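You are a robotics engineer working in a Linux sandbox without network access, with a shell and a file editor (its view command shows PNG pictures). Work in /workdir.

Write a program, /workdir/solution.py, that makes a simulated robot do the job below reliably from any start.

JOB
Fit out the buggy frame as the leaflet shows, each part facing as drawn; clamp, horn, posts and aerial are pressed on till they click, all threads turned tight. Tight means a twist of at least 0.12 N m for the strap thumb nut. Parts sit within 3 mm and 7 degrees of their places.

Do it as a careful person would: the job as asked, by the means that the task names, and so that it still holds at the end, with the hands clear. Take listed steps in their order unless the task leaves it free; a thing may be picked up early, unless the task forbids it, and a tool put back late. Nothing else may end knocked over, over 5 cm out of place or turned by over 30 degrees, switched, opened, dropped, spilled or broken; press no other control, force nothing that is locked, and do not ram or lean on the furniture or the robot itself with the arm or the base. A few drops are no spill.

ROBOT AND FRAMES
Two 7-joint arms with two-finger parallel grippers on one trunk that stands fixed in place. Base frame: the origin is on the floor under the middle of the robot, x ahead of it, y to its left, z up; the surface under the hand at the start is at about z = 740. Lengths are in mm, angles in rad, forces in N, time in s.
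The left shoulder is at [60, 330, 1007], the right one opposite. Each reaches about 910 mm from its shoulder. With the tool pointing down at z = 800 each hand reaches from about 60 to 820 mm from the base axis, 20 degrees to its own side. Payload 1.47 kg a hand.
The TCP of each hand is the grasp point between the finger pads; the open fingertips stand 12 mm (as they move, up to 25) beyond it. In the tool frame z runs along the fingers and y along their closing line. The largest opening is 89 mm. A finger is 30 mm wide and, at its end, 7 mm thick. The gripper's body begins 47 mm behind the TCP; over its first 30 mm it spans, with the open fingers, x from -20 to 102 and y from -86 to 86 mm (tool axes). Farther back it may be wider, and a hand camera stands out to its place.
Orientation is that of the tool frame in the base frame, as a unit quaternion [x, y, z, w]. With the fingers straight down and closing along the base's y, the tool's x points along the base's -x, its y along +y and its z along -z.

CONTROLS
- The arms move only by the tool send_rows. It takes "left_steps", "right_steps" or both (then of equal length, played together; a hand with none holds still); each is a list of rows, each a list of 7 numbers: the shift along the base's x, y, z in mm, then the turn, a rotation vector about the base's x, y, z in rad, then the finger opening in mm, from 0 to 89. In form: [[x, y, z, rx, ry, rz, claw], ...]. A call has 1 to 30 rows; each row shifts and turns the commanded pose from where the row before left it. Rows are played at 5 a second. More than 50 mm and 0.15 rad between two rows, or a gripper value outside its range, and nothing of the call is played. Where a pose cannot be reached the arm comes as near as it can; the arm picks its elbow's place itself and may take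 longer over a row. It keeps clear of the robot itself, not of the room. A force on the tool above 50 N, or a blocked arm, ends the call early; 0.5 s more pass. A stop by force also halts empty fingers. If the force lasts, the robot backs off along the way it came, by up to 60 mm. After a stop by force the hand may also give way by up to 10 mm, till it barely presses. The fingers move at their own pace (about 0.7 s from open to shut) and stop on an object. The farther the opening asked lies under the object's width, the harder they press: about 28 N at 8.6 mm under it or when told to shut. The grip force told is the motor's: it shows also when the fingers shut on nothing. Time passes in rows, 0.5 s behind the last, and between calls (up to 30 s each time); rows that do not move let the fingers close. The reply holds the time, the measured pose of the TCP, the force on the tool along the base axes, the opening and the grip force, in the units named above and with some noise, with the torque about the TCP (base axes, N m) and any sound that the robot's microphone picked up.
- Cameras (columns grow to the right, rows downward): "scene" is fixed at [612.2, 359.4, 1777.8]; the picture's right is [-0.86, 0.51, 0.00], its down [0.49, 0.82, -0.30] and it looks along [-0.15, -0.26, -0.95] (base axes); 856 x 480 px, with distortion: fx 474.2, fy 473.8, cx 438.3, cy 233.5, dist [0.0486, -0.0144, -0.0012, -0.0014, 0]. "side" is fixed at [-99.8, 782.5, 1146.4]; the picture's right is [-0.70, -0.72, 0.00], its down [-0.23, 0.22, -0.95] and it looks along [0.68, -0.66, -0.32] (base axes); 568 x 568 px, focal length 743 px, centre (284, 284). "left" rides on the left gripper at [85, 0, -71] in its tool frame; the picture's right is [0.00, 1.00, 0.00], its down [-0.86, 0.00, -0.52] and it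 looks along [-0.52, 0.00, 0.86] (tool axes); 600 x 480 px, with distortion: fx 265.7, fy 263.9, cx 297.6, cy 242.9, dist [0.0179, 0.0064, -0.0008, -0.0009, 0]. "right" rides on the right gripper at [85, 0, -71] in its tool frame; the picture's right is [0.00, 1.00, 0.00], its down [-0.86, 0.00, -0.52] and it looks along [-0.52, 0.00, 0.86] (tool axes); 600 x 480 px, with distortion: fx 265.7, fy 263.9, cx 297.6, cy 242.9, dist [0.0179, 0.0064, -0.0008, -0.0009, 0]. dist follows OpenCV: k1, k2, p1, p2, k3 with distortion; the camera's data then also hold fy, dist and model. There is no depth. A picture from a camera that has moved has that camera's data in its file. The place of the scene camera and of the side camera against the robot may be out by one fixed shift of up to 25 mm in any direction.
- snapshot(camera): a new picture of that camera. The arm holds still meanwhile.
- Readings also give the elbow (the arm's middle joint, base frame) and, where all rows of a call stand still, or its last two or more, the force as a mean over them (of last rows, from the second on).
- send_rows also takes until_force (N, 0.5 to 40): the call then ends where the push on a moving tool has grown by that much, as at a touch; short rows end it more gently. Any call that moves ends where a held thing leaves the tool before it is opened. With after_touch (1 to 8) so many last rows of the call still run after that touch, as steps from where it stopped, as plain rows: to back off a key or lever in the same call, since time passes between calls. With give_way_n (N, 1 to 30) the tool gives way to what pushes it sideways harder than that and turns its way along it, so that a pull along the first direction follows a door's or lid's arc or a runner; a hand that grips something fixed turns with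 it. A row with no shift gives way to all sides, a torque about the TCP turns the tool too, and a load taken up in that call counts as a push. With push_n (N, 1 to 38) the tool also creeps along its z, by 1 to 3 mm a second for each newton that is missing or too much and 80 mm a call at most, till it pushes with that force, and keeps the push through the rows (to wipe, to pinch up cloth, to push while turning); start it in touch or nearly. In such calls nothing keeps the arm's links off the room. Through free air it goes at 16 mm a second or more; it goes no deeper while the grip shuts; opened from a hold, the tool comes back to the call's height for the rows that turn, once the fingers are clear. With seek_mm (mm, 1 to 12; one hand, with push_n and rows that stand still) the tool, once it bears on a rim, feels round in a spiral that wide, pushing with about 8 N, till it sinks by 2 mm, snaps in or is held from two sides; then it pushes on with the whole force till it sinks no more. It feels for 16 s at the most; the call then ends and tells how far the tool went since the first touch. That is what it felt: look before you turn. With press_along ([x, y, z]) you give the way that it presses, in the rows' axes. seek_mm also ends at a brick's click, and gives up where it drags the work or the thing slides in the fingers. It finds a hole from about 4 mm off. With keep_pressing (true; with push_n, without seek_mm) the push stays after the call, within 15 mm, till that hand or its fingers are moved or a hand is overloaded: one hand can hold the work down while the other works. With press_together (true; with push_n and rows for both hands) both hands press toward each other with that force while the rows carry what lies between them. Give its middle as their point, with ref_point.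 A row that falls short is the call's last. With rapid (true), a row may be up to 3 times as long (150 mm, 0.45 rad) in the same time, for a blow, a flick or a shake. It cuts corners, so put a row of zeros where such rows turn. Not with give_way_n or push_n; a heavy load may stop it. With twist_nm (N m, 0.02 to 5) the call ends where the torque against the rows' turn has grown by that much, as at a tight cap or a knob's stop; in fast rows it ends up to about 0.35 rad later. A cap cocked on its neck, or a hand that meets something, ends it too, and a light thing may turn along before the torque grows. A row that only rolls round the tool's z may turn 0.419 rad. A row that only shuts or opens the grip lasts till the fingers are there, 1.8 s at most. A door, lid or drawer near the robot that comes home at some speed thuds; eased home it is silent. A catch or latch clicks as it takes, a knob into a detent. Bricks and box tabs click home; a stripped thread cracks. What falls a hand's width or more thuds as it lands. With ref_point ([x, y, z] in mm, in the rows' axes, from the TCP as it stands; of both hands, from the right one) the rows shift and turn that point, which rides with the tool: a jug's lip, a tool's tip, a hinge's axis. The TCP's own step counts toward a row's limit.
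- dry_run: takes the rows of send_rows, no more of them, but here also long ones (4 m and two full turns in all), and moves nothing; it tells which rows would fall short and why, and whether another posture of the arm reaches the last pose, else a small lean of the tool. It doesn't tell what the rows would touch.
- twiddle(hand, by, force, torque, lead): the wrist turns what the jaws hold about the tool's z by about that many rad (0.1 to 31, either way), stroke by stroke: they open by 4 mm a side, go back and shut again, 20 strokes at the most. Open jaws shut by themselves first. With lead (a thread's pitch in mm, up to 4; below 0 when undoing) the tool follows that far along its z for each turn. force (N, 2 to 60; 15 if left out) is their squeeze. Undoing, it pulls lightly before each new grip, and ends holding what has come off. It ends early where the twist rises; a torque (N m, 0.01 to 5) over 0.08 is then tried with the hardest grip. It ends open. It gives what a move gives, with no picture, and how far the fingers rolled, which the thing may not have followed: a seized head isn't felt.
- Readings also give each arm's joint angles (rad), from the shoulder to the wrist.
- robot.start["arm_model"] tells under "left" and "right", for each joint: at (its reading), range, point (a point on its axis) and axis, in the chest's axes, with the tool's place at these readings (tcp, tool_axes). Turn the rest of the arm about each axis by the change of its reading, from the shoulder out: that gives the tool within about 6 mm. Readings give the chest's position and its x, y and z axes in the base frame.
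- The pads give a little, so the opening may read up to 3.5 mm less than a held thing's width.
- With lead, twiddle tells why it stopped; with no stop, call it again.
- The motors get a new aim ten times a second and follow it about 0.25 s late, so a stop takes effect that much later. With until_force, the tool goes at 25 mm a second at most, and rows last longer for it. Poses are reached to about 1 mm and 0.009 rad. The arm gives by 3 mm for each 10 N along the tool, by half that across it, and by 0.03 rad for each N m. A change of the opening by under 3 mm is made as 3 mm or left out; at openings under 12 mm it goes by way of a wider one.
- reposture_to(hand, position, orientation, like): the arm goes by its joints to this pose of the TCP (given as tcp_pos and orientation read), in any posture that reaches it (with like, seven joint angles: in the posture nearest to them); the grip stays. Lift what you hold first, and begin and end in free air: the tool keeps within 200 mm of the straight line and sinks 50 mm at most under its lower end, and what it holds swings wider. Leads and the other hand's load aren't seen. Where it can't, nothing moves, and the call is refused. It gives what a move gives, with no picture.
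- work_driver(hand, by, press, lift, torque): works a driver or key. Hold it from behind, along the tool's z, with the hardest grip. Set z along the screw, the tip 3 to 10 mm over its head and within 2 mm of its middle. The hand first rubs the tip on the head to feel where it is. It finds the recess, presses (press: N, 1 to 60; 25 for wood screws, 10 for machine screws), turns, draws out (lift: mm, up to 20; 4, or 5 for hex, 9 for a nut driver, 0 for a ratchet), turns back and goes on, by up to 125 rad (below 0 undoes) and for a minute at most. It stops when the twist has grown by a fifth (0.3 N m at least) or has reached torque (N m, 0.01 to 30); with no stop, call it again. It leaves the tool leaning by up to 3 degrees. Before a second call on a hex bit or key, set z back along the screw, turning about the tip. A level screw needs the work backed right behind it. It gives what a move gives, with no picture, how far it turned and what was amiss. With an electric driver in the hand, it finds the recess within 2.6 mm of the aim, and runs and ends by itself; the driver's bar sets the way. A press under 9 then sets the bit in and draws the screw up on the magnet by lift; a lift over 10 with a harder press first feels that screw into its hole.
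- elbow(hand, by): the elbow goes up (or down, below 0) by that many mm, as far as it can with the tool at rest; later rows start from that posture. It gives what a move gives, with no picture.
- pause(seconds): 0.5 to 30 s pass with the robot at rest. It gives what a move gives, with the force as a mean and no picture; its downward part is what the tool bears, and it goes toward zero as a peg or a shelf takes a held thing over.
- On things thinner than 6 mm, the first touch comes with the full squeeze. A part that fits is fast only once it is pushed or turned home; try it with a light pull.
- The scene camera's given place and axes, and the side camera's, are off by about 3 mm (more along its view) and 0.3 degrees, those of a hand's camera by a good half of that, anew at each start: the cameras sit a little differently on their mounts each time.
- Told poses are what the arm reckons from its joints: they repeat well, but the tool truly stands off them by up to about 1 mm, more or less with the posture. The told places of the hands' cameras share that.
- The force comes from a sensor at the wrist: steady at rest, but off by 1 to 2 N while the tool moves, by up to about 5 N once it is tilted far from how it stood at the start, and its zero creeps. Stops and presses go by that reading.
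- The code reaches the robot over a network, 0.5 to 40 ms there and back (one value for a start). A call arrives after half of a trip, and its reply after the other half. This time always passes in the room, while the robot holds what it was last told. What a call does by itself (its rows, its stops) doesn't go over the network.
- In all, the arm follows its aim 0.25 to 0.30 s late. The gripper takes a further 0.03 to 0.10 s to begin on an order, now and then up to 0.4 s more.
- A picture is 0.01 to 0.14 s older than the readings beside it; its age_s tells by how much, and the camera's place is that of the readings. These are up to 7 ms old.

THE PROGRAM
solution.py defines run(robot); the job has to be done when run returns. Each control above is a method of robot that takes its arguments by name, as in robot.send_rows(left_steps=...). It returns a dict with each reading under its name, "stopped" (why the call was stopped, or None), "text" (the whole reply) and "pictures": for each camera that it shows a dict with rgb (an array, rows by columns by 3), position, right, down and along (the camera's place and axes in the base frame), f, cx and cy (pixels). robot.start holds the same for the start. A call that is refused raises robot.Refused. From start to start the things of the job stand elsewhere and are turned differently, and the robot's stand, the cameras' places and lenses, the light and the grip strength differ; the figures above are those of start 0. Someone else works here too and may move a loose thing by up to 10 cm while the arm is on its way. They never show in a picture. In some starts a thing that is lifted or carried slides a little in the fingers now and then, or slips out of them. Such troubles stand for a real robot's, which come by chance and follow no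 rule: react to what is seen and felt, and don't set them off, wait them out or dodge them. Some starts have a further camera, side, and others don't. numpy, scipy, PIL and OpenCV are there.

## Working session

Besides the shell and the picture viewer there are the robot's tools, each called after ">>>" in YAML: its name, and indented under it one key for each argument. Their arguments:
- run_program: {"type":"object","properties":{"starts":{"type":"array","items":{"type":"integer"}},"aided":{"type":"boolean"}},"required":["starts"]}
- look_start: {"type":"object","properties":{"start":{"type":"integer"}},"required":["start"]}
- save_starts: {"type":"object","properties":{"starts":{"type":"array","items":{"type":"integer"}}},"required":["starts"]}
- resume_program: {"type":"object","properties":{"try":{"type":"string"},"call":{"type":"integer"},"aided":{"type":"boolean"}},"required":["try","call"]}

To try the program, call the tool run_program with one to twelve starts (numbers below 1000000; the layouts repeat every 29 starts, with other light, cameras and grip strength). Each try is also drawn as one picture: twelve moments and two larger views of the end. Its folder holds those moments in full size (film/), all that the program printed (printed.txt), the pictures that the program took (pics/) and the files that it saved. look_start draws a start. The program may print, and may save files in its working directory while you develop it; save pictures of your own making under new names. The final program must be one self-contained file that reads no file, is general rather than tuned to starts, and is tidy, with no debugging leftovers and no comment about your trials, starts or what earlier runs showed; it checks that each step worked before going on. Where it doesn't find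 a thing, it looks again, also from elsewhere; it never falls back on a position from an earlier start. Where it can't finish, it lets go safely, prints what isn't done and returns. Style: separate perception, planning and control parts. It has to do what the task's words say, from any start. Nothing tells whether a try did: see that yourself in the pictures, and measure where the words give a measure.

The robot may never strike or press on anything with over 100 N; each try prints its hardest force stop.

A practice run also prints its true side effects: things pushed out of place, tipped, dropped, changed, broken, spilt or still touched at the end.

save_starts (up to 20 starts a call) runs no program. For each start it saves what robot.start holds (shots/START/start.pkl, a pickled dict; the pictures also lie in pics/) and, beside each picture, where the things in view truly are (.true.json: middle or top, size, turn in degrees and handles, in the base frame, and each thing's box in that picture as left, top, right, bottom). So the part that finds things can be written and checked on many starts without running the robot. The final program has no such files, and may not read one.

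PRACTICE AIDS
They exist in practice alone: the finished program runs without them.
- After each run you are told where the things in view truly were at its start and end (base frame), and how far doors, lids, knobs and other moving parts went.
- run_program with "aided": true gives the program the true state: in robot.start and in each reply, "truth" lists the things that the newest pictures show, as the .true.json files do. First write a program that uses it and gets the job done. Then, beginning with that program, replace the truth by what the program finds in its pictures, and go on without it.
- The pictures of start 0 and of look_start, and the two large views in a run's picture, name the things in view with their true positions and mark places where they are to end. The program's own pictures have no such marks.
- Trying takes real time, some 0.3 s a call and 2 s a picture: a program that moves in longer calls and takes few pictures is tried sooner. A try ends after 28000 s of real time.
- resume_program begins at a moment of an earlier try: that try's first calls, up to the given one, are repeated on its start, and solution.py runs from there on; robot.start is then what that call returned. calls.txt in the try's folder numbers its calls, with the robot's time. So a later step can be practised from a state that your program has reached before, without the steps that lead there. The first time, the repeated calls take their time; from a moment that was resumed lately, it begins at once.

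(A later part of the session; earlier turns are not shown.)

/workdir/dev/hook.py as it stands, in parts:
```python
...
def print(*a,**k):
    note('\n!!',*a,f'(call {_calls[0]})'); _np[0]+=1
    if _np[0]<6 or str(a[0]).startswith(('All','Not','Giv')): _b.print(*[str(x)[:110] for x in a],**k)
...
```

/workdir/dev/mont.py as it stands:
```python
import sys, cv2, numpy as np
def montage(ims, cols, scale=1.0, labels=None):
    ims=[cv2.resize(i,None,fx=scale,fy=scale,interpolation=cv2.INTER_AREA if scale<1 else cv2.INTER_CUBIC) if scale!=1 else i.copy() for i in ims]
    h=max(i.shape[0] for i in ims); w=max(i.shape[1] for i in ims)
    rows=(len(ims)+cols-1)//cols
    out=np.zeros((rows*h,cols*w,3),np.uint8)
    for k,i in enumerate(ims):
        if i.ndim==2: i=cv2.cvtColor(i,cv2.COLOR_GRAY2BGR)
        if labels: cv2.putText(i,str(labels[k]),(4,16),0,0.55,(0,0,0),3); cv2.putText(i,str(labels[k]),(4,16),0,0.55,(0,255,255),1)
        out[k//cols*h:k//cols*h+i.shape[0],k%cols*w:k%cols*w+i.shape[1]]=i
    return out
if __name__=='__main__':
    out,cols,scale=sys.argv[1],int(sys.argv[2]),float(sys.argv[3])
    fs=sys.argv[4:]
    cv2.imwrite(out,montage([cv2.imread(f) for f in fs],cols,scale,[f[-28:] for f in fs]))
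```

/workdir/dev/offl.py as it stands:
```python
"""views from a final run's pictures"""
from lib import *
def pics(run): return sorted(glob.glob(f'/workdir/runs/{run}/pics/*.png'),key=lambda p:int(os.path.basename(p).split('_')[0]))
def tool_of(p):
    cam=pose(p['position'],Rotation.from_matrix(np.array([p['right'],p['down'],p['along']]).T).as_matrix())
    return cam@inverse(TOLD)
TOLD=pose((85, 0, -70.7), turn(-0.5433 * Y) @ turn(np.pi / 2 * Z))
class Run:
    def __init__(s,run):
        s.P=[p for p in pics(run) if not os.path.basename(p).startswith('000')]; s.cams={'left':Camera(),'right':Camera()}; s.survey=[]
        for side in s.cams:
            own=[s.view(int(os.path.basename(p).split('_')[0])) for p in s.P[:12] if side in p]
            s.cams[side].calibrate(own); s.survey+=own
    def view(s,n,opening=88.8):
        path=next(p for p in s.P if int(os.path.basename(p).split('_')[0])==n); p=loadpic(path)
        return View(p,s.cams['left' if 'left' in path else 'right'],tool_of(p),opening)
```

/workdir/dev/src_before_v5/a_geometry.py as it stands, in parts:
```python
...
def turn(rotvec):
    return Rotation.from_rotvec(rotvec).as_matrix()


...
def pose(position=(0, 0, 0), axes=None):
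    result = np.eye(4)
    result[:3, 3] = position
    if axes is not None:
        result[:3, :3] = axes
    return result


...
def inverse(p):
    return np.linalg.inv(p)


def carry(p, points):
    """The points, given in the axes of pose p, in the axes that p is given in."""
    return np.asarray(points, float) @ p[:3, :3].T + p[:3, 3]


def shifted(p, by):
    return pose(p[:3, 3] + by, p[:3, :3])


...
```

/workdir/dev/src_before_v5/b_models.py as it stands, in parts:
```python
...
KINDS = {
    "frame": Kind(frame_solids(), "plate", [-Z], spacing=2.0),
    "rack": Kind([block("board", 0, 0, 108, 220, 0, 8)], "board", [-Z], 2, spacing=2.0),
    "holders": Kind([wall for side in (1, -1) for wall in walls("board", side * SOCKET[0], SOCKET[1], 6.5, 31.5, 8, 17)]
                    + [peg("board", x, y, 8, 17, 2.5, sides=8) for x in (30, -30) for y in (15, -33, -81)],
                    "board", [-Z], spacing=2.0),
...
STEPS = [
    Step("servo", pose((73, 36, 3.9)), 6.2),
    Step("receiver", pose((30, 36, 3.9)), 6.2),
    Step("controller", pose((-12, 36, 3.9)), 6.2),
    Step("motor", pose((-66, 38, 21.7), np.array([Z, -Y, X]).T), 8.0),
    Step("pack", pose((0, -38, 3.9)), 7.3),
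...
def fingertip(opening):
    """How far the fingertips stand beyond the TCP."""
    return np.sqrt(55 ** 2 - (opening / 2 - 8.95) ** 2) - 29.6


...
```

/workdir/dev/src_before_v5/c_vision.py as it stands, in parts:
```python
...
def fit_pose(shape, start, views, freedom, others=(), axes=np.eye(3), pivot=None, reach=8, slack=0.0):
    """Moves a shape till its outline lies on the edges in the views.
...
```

```bash
cd /workdir; cat > dev/t_243.py <<'E'
from offl import *
R=Run('061_start243'); FR=KINDS['frame'].shape; F=pose((630,-96,740),turn(np.radians(-90)*Z)); sh=KINDS['motor'].shape
parts=lambda F:[(KINDS[s.name].shape,F@s.seat) for s in STEPS[:3]]
for n,op,held in [(137,35,1),(139,35,1),(141,35,1),(150,60,0),(163,46,0),(167,46,0),(177,80,0),(247,14,0),(348,60,0),(364,88.8,0),(402,88.8,0)]:
    v=R.view(n,op)
    for play in (3,1): f=fit_pose(FR,F,[v],play*np.array([1,1,.2,.001,.001,.006]),[v.gripper+parts(F)],pivot=np.array([-66,38,10.]),reach=int(3+4*play)); F=f.place if f.share>.3 else F
    seat=F@STEPS[3].seat; out=[]
    st=seat if not held else shifted(seat,(v.tool[2,3]-(fingertip(35)-12)*0-seat[2,3]-8)*Z)
    for fr in ((3,3,.2,.002,.002,.08),(3,3,4,.2,.2,.1)):
        best=None
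        for dz in ((0,) if not held and fr[2]<1 else (-6,-3,0,3,6)):
            g=fit_pose(sh,shifted(st,dz*Z),[v],fr,[v.gripper+parts(F)+[(FR,F)]],axes=F[:3,:3],reach=8)
            if best is None or g.share>best.share: best=g
        ax=F[:3,:3].T@best.place[:3,2]
        out.append(f"{best.share:.2f} {(F[:3,:3].T@(best.place[:3,3]-seat[:3,3])).round(1)} pitch {np.degrees(np.arcsin(ax[2])):.1f}")
    print(n,'frame %.2f'%f.share,'eye',carry(inverse(F),v.eye).round(),'tool',carry(inverse(F),v.tool[:3,3]).round(1),' | '.join(out),flush=True)
E
cd dev && python3 t_243.py; cd ..;  P=runs/061_start243/pics; python3 dev/mont.py out/m.png 3 0.85 $P/{133,141,150}_*.png; sed -n 118,140p runs/061_start243/calls.txt | awk '{printf "%s:%s:%s ", $1,$2,substr($4,1,4)}'
```

```text
137 frame 0.53 eye [ 25.  39. 136.] tool [-63.1  39.1  71.9] 0.39 [ 2.6  0.4 36.1] pitch 0.0 | 0.89 [ 3.5  1.  37.2] pitch 6.9
139 frame 0.50 eye [ 23.  34. 116.] tool [-64.2  36.5  50.8] 0.33 [ 3.8 -1.3 21.1] pitch 0.0 | 0.82 [ 2.4 -1.4 16.1] pitch 7.3
141 frame 0.49 eye [ 23.  36. 116.] tool [-63.7  37.7  50.9] 0.34 [ 4.4 -0.4 21.2] pitch 0.0 | 0.82 [ 2.9 -0.2 16.1] pitch 7.4
150 frame 0.58 eye [ 26.  36. 166.] tool [-61.4  37.9 101.3] 0.61 [-0.8  0.2 -0. ] pitch 0.0 | 0.93 [ 1.7 -0.6  4.8] pitch 10.9
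163 frame 0.33 eye [ 84. -40. 138.] tool [ -0.2 -38.8  68.7] 0.45 [-3.4  1.5  0. ] pitch 0.0 | 0.75 [-1.3  0.2  1. ] pitch 14.0
167 frame 0.38 eye [ 83. -40. 119.] tool [ -0.6 -38.8  48.9] 0.36 [-4.1  2.3  0. ] pitch 0.0 | 0.76 [-0.6 -0.   2.6] pitch 11.6
177 frame 0.55 eye [ 83. -40. 166.] tool [ -0.7 -39.2  96. ] 0.15 [-1.7  3.9  0. ] pitch 0.0 | 0.30 [-0.1  2.7  1.5] pitch 11.3
247 frame 0.46 eye [  37. -218.  167.] tool [  88.5 -188.    73.5] 0.00 [0. 0. 0.] pitch 0.0 | 0.00 [-0.  0. -6.] pitch 0.0
348 frame 0.43 eye [ 18.  37. 151.] tool [-65.9  38.7  81. ] 0.41 [0.2 2.2 0. ] pitch 0.0 | 0.74 [1.8 2.7 4.5] pitch 11.1
364 frame 0.43 eye [-65. -52. 174.] tool [-96.9  37.5 120.9] 0.41 [-0.1  4.6  0. ] pitch 0.0 | 0.70 [1.6 2.3 4.1] pitch 11.0
402 frame 0.42 eye [-65. -52. 175.] tool [-96.3  37.2 121.3] 0.43 [-0.3  4.6  0. ] pitch 0.0 | 0.69 [1.4 2.5 3.6] pitch 10.4
118:195.7:send 119:195.7:snap 120:196.9:send 121:197.8:send 122:198.8:send 123:201.3:send 124:203.5:send 125:204.6:send 126:206.3:send 127:206.4:snap 128:207.1:dry_ 129:209.3:send 130:209.3:snap 131:210.6:send 132:213.6:send 133:214.9:send 134:216.3:send 135:217.3:send 136:217.3:snap 137:217.5:dry_ 138:220.1:send 139:220.1:snap 140:221.3:send 
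```

View /workdir/out/m.png

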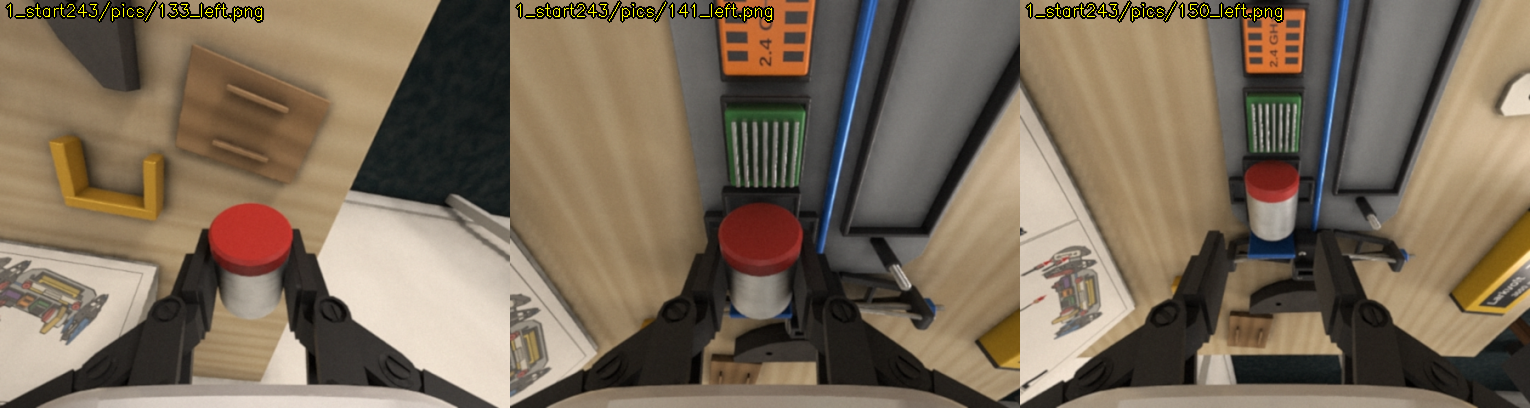

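```bash
cd /workdir; ls dev dev/src; wc -l dev/src/*.py solution.py
```

```text
dev:
__pycache__
ba.py
both.sh
build.sh
dims.py
ed.py
ends.py
ex.py
exp1.py
f_control_old.txt
final_v1.py
final_v2.py
final_v3.py
final_v4.py
geo.py
hook.py
joint.py
last_dev_build.py
leaf.py
lg.sh
lib.py
m.py
mont.py
offl.py
ortho.py
par.py
res060.py
show.py
src
src_before_v2
src_before_v3
src_before_v4
src_before_v5
strip.py
sum.sh
t1.py
t2.py
t227.py
t227b.py
t227c.py
t3.py
t_199.py
t_211.py
t_217.py
t_217b.py
t_217c.py
t_217d.py
t_237.py
t_239.py
t_243.py
t_244.py
t_all.py
t_axle.py
t_conf.py
t_drift.py
t_finger.py
t_flip.py
t_flip2.py
t_frame.py
t_hand.py
t_held.py
t_horn.py
t_hull.py
t_leaf.py
t_look.py
t_map.py
t_motor.py
t_ortho.py
t_over.py
t_pack.py
t_plan.py
t_refit.py
t_rests.py
t_rests2.py
t_round.py
t_slides.py
t_state.py
t_stay.py
t_stay2.py
t_stock.py
t_tip.py
t_tip2.py
t_wb.py
t_why.py
x_drop.py
x_dry.py
x_late.py
x_late2.py
x_live.py
x_press.py
x_short.py
x_slip.py
x_undo.py

dev/src:
a_geometry.py
b_models.py
c_vision.py
d_search.py
e_planning.py
f_control.py
   217 dev/src/a_geometry.py
   286 dev/src/b_models.py
   274 dev/src/c_vision.py
   507 dev/src/d_search.py
   527 dev/src/e_planning.py
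   749 dev/src/f_control.py
  2525 solution.py
  5085 total
```

View /workdir/out/ends061.png

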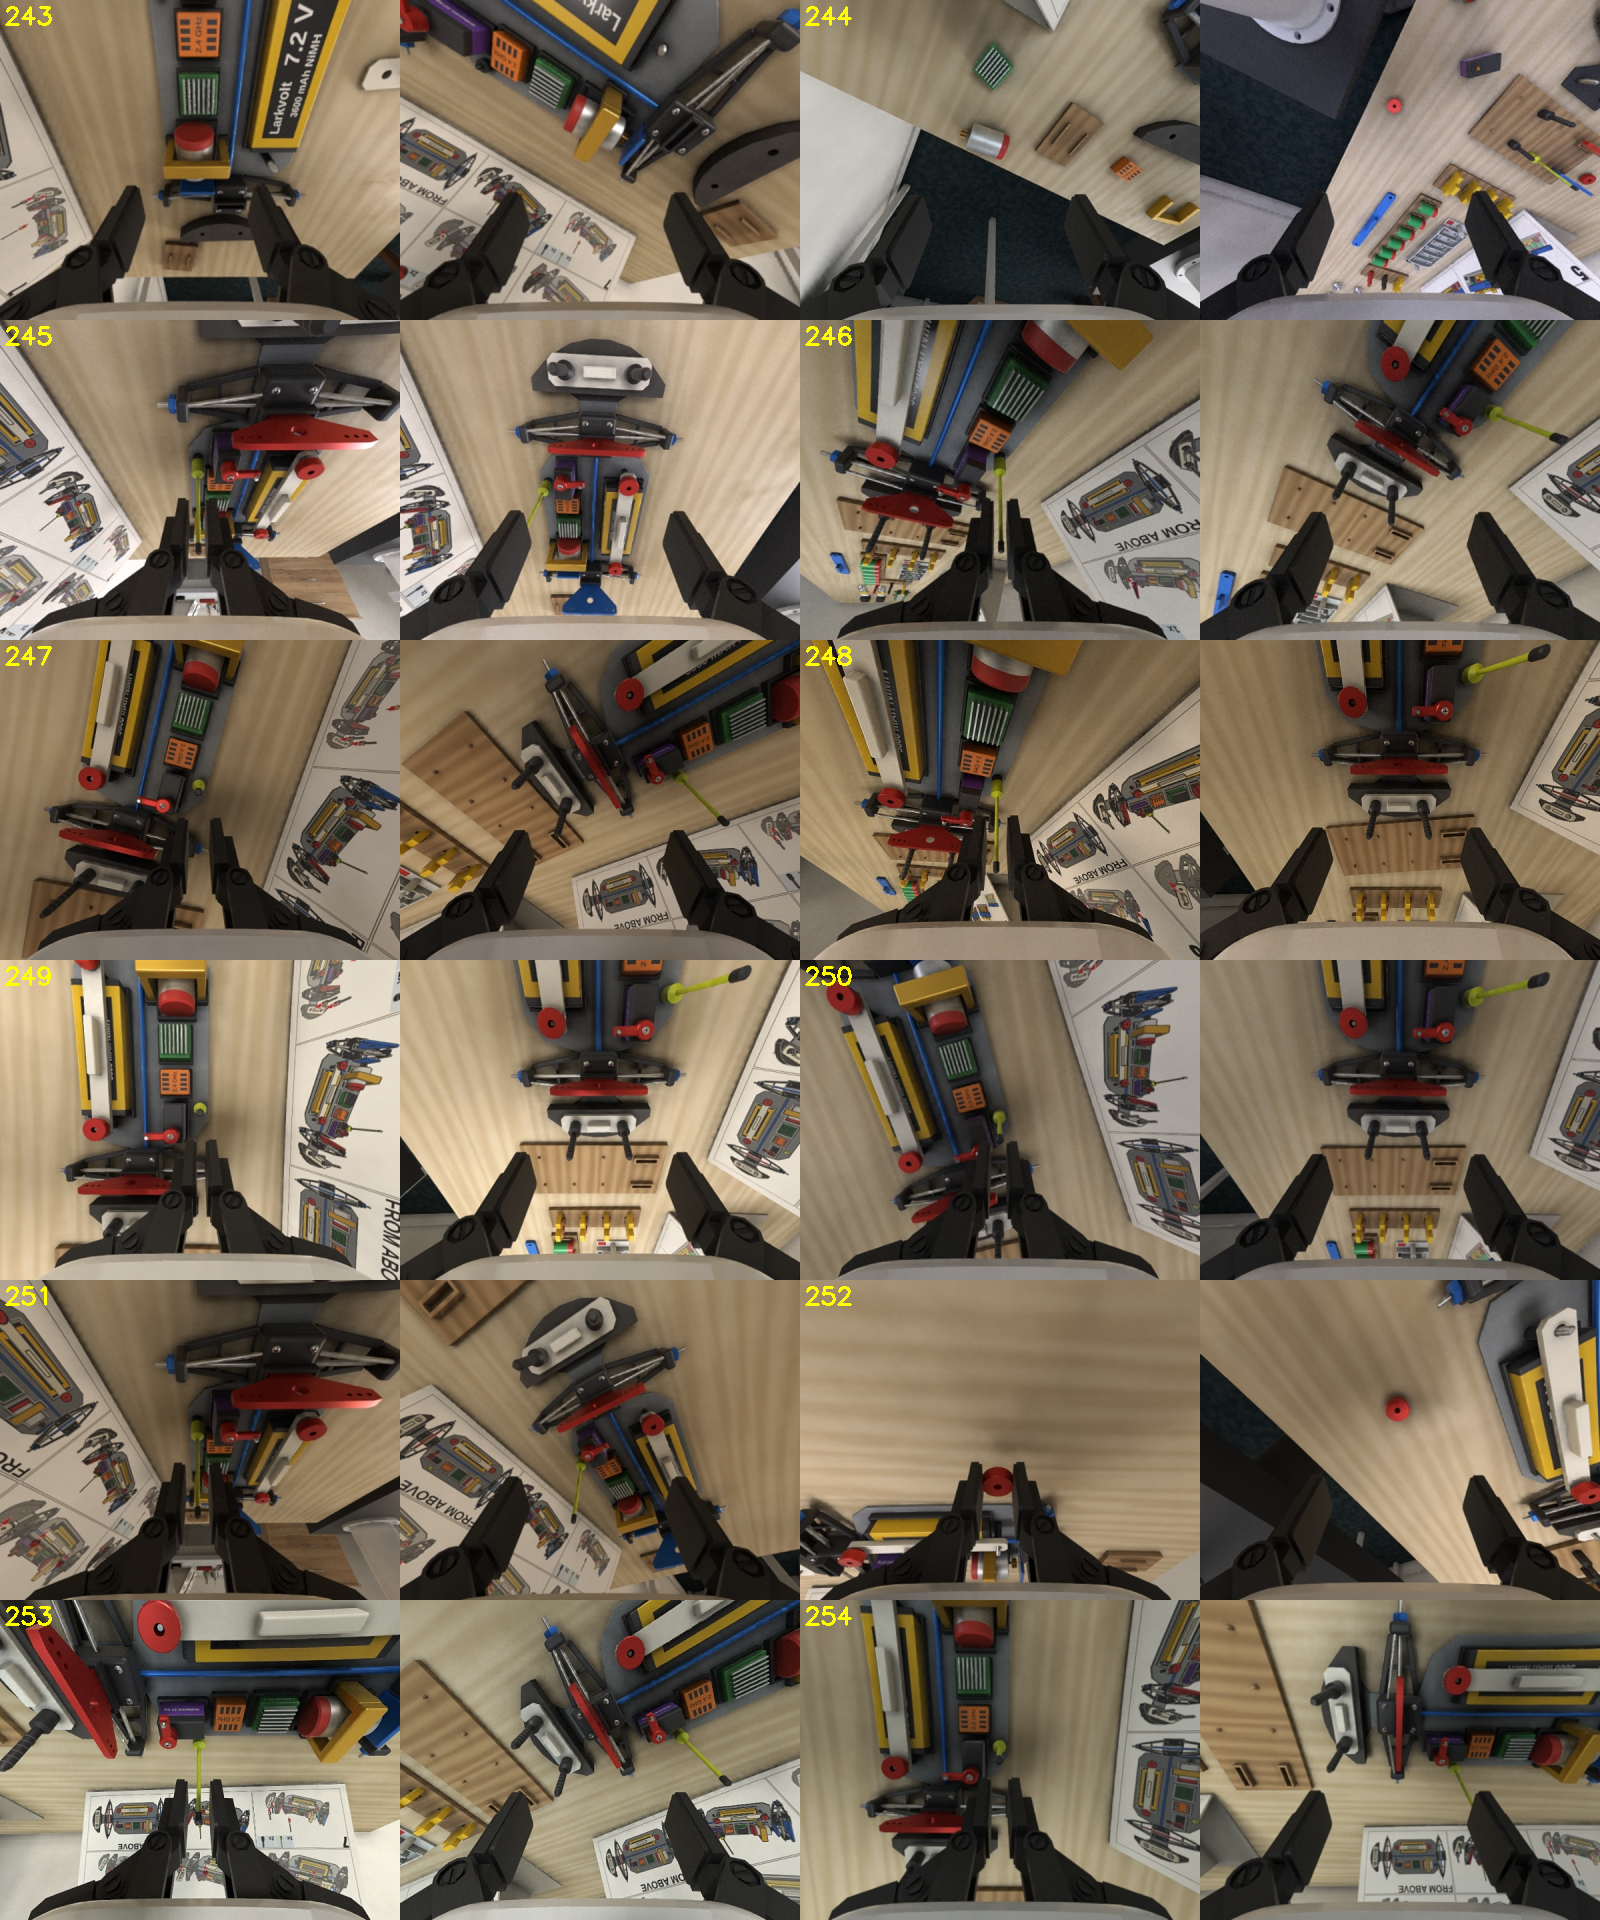

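```bash
cd /workdir; cat dev/src/c_vision.py
```

```text
# ======================================================================================
# Perception
# ======================================================================================

class Camera:
    """A hand's camera: where it sits on the tool, and how it shows the table's colour."""

    def __init__(self):
        self.mount = pose((85, 0, -70.7), turn(-0.5433 * Y) @ turn(np.pi / 2 * Z))
        self.table = np.array([157.0, 140.0, 108.0])
        self.window = 0.13

    def balanced(self, rgb):
        """The picture with the table top brought to its usual colour."""
        some = rgb[:440:4, ::4].reshape(-1, 3) + 1.0
        off = np.abs(some / some[:, 1:2] - self.table / self.table[1]).max(1)
        table = some[(off < self.window) & (some[:, 1] > 70)]
        if len(table) > 300:
            brightness = np.median(table[:, 1])
            if self.window > 0.1:
                self.table, self.window = np.median(table, 0), 0.05
            self.table = self.table * brightness / self.table[1]
        return (rgb * (COLOURS[0] / self.table)).astype(np.float32)

    def calibrate(self, views):
        """Finds the camera's true place from the outline of the open fingers in its views."""
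        fingers = merged(gripper_bodies(np.eye(4), np.mean([view.opening for view in views])))
        still = [copy.copy(view) for view in views]
        for view in still:
            view.place = self.mount
        fit = fit_pose(fingers, np.eye(4), still, (2.5, 2.5, 2.5, 0.003, 0.003, 0.003),
                       pivot=self.mount[:3, 3], reach=14)
        self.mount = inverse(fit.place) @ self.mount
        for view in views:
            view.place = view.tool @ self.mount


def colour_distance(rgb, name):
    """How far pixels are from a colour of the palette, allowing for shade and, if it is vivid, for sheen."""
    colour, darkest, brightest = PALETTE[name]
    colour, sheen = np.float32(colour), 0
    if name in VIVID:
        pale = 1 - colour * colour.sum() / (colour @ colour)
        sheen = np.clip(rgb @ (pale / (pale @ pale)), 0, 50)
        rgb = rgb - sheen[..., None]
    miss = rgb - np.clip(rgb @ (colour / (colour @ colour)), darkest, brightest)[..., None] * colour
    return np.sqrt(np.einsum("ijk,ijk->ij", miss, miss)) + 0.2 * sheen


class View:
    """One picture of a hand's camera, with that camera's place and the gripper before it."""

    def __init__(self, picture, camera, tool, opening):
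        self.rgb = camera.balanced(np.asarray(picture["rgb"]))
        self.focal = np.array([picture["f"], picture.get("fy", picture["f"])])
        self.centre = np.array([picture["cx"], picture["cy"]])
        self.lens = np.array(picture.get("dist", np.zeros(5)), float)
        self.tool = tool
        self.place = self.tool @ camera.mount
        self.opening = opening
        self.gripper = gripper_bodies(self.tool, opening)

    @property
    def eye(self):
        return self.place[:3, 3]

    def project(self, points):
        local = (points - self.eye) @ self.place[:3, :3]
        depth = np.maximum(local[..., 2], 1.0)
        x, y = local[..., 0] / depth, local[..., 1] / depth
        k1, k2, p1, p2, k3 = self.lens
        r2 = np.minimum(x * x + y * y, 3.0)
        radial = 1 + r2 * (k1 + r2 * (k2 + r2 * k3))
        bent = np.stack([x * radial + 2 * p1 * x * y + p2 * (r2 + 2 * x * x),
                         y * radial + 2 * p2 * x * y + p1 * (r2 + 2 * y * y)], -1)
        return bent * self.focal + self.centre

    def rays(self, pixels):
        plain = ((np.asarray(pixels, float) - self.centre) / self.focal).reshape(-1, 1, 2)
        plain = cv2.undistortPoints(plain, np.eye(3), self.lens).reshape(-1, 2)
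        return unit(np.c_[plain, np.ones(len(plain))]) @ self.place[:3, :3].T

    def holds(self, pixels, margin=2):
        size = np.array(self.rgb.shape[1::-1])
        return np.all((pixels >= margin) & (pixels <= size - 1 - margin), -1)

    def sample(self, pixels, image=None, mode=cv2.INTER_CUBIC):
        pixels = np.asarray(pixels, np.float32)
        return cv2.remap(self.rgb if image is None else image, pixels[..., 0], pixels[..., 1], mode,
                         borderMode=cv2.BORDER_REPLICATE)

    def covered(self, bodies, margin, colours=PALETTE):
        """The pixels that these colours of the bodies (shape, pose) cover, and so many more round them."""
        mask = np.zeros(self.rgb.shape[:2], np.uint8)
        for shape, place in bodies:
            for solid in shape.solids:
                corners = carry(place, np.vstack([solid.bottom, solid.top]))
                corners = corners[(corners - self.eye) @ self.place[:3, 2] > 3]
                if len(corners) and solid.colour in colours:
                    hull = cv2.convexHull(np.clip(self.project(corners), -9999, 9999).astype(np.int32))
                    cv2.fillConvexPoly(mask, hull, 1)
        return cv2.dilate(mask, np.ones((2 * margin + 1,) * 2, np.uint8)).astype(np.float32)

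    def open(self):
        """1 where the picture shows the room, 0 where it shows the gripper."""
        return np.pad(1 - self.covered(self.gripper, 3)[1:-1, 1:-1], 1)

    def _matches(self):
        smooth = cv2.GaussianBlur(self.rgb, (0, 0), 0.6)
        distances = [colour_distance(smooth, name) for name in PALETTE]
        nearest, softness = functools.reduce(np.minimum, distances), 3 + 0.045 * smooth.max(-1)
        return {name: np.uint8(255 * np.exp((nearest - distance) / softness))
                for name, distance in zip(PALETTE, distances)}

    def match(self, name):
        """How much each pixel looks like a colour of the palette, from 0 to 1."""
        return self._matches[name] * np.float32(1 / 255)

    def read(self, image, points):
        """The values of an image of this view at a grid of points in the room."""
        return self.sample(self.project(points), image, cv2.INTER_LINEAR)


def cast(bodies, origin, rays):
    """First hits of rays on bodies (shape, pose): distance, colour and the body's number."""
    depth = np.full(len(rays), np.inf)
    colour, body = np.zeros(len(rays), int), np.full(len(rays), -1)
    for index, (shape, place) in enumerate(bodies):
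        to = carry(place, shape.middle) - origin
        if (to @ to - np.maximum(rays @ to, 0) ** 2 < shape.radius ** 2).any():
            hit, solid = shape.cast(carry(inverse(place), origin), rays @ place[:3, :3])
            first = hit < depth
            depth[first], colour[first], body[first] = hit[first], shape.colours[solid[first]], index
    return depth, colour, body


class Outline:
    """The points of a shape's outline that a view shows, and the colour step across each."""

    def __init__(self, view, shape, place, others, most=700):
        eye = carry(inverse(place), view.eye)
        fronts = [((eye - shape.edge_points) * face).sum(1) > 0 for face in shape.edge_faces]
        chosen = np.flatnonzero(fronts[0] != fronts[1])
        chosen = chosen[view.holds(view.project(carry(place, shape.edge_points[chosen])), 4)]
        if len(chosen) > 2 * most:
            chosen = chosen[np.linspace(0, len(chosen) - 1, 2 * most).astype(int)]
        local = shape.edge_points[chosen]
        points, runs = carry(place, local), shape.edge_runs[chosen] @ place[:3, :3].T
        pixels = view.project(points)
        along = unit(view.project(points + 0.1 * runs) - pixels)
        across = np.c_[along[:, 1], -along[:, 0]]
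        sights = unit(points - view.eye)
        outward = unit(np.cross(runs, sights))
        bulge = (shape.edge_faces[0][chosen] + shape.edge_faces[1][chosen]) @ place[:3, :3].T
        outward *= np.sign((outward * bulge).sum(1))[:, None]
        across *= np.sign(((view.project(points + 0.1 * outward) - pixels) * across).sum(1))[:, None]
        distance = np.linalg.norm(points - view.eye, axis=1)
        pixel = (distance / view.focal[0])[:, None]
        rays = [unit(points + side * pixel * outward - view.eye) for side in (-0.3, 0.3, -1.2, 1.6)]
        depth, colour, body = [a.reshape(4, -1) for a in
                               cast([(shape, place)] + list(others), view.eye, np.vstack(rays))]
        keep = ((body[0] == 0) & (colour[0] == shape.colours[shape.edge_solids[chosen]])
                & (depth[0] > distance - 2.5) & (depth[1] > distance - 1.5)
                & (colour[0] == colour[2]) & (colour[1] == colour[3]))
        step = (COLOURS[colour[0]] - COLOURS[colour[1]]) @ CONTRAST.T
        size = np.linalg.norm(step, axis=1)
        keep &= size > 25
        rounding = shape.rounding * ((shape.highs - shape.lows).min(1) > 5)[shape.edge_solids[chosen]]
        inset = rounding * np.maximum(2 * (outward * bulge).sum(1) / (bulge * bulge).sum(1) - 1, 0)
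        points -= inset[:, None] * outward
        self.view, self.across = view, across[keep]
        self.local, self.pixels = carry(inverse(place), points[keep]), view.project(points[keep])
        self.filter = (step[keep] / size[keep, None] ** 2) @ CONTRAST
        self.size = size[keep]

    def strengths(self, reach):
        """How well the picture shows each colour step, at half pixels across the outline."""
        steps = np.arange(-2 * reach - 2, 2 * reach + 3) / 2
        along = np.c_[-self.across[:, 1], self.across[:, 0]]
        line = self.pixels[:, None] + steps[:, None] * self.across[:, None]
        colours = sum(self.view.sample(line + side * along[:, None]) for side in (-0.8, 0, 0.8)) / 3
        profile = np.einsum("nsc,nc->ns", colours, self.filter)
        return (profile[:, :-4] + profile[:, 1:-3] - profile[:, 3:-1] - profile[:, 4:]) / 2

    def offsets(self, strengths, expected, window):
        """The place of the best step near the expected one, and how much it can be trusted."""
        reach = (strengths.shape[1] - 1) / 4
        steps = np.arange(strengths.shape[1]) / 2 - reach
        peaks = np.zeros_like(strengths)
        inner = strengths[:, 1:-1]
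        peaks[:, 1:-1] = np.where((inner > strengths[:, :-2]) & (inner >= strengths[:, 2:]), inner, 0)
        best = (peaks * np.exp(-0.5 * ((steps - expected[:, None]) / window) ** 2)).argmax(1)
        best = np.clip(best, 1, len(steps) - 2)
        rows = np.arange(len(best))
        left, mid, right = (strengths[rows, best + k] for k in (-1, 0, 1))
        fine = np.clip(0.5 * (left - right) / np.minimum(left - 2 * mid + right, -1e-6), -1, 1)
        height = peaks[rows, best]
        trust = np.clip((height - 0.08) / 0.2, 0, 1) * np.clip(height * self.size / 25, 0, 1)
        return steps[best] + fine / 2, trust

    def slopes(self, place, pivot, axes):
        """Pixels across the outline for each mm along, and each rad about, the given axes."""
        points = carry(place, self.local)
        base = self.view.project(points)
        pull = np.stack([((self.view.project(points + 0.01 * a) - base) * self.across).sum(1) * 100
                         for a in np.eye(3)], 1)
        return np.hstack([pull @ axes, np.cross(points - pivot, pull) @ axes])


@dataclass
class Fit:
    place: np.ndarray
    share: float = 0.0  # of the outline that was found where the pose puts it


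def fit_pose(shape, start, views, freedom, others=(), axes=np.eye(3), pivot=None, reach=8, slack=0.0):
    """Moves a shape till its outline lies on the edges in the views.

    freedom says how far it may be off along (mm) and about (rad) the three axes, slack by how many
    pixels each view may be off. others holds, for each view, the bodies that may hide it or lie behind it.
    """
    freedom = np.maximum(np.r_[freedom, [slack] * 2 * len(views)], 1e-6)
    pivot = shape.middle if pivot is None else pivot
    views = [copy.copy(view) for view in views]
    place, moved, fit = start, np.zeros(len(freedom)), Fit(start)
    for stage_reach, window in ((reach, 2.0), (4, 1.5), (3, 1.2), (3, 1.0)):
        about = carry(place, pivot)
        outlines = [Outline(v, shape, place, o) for v, o in zip(views, others or [()] * len(views))]
        slopes = [np.hstack([o.slopes(place, about, axes), np.kron(own, o.across)])
                  for o, own in zip(outlines, np.eye(len(views))) if len(o.local)]
        outlines = [o for o in outlines if len(o.local)]
        if sum(len(o.local) for o in outlines) < 8:
            return Fit(place)
        strengths = [o.strengths(stage_reach) for o in outlines]
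        jacobian = np.vstack(slopes)
        step = np.zeros(len(freedom))
        if stage_reach > 4:
            step = best_step(np.vstack(strengths), jacobian, freedom, stage_reach)
        for _ in range(5):
            found = [o.offsets(s, j @ step, window) for o, s, j in zip(outlines, strengths, slopes)]
            offset, trust = (np.hstack(a) for a in zip(*found))
            miss = offset - jacobian @ step
            weight = trust / (1 + (miss / (0.5 * window)) ** 2) ** 2
            weight *= 4 / (1 + len(weight) / 150)
            normal = jacobian.T @ (jacobian * weight[:, None]) + np.diag(freedom ** -2)
            step = np.linalg.solve(normal, jacobian.T @ (weight * offset) - moved / freedom ** 2)
        moved += step
        place = shifted(turned(place, axes @ step[3:6], about), axes @ step[:3])
        for view, shift in zip(views, step[6:].reshape(-1, 2)):
            view.centre = view.centre + shift
        found = (trust > 0.3) & (np.abs(offset - jacobian @ step) < 1.0)
        fit = Fit(place, found.mean())
    return fit


def best_step(strengths, jacobian, freedom, reach):
    """Of a grid of small moves, the one that brings most of the outline onto its edges."""
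    if len(strengths) > 300:
        some = np.linspace(0, len(strengths) - 1, 300).astype(int)
        strengths, jacobian = strengths[some], jacobian[some]
    scaled = jacobian * freedom
    _, sizes, ways = np.linalg.svd(scaled / np.sqrt(len(scaled)), full_matrices=False)
    spans = np.minimum(2 * sizes[:3], 0.7 * reach)
    ticks = [np.linspace(-s, s, 2 * int(s / 0.7) + 1) * (s >= 0.7) / max(size, 1e-9)
             for s, size in zip(spans, sizes)]
    grid = np.stack(np.meshgrid(*ticks), -1).reshape(-1, 3) @ ways[:3]
    at = np.rint(2 * (grid @ scaled.T + reach)).astype(int)
    padded = np.pad(np.clip(strengths, 0, 0.45), ((0, 0), (1, 1)))
    scores = padded[np.arange(len(strengths)), np.clip(at + 1, 0, padded.shape[1] - 1)].mean(1)
    return grid[np.argmax(scores * (1 - 0.02 * (grid ** 2).sum(1)))] * freedom
```

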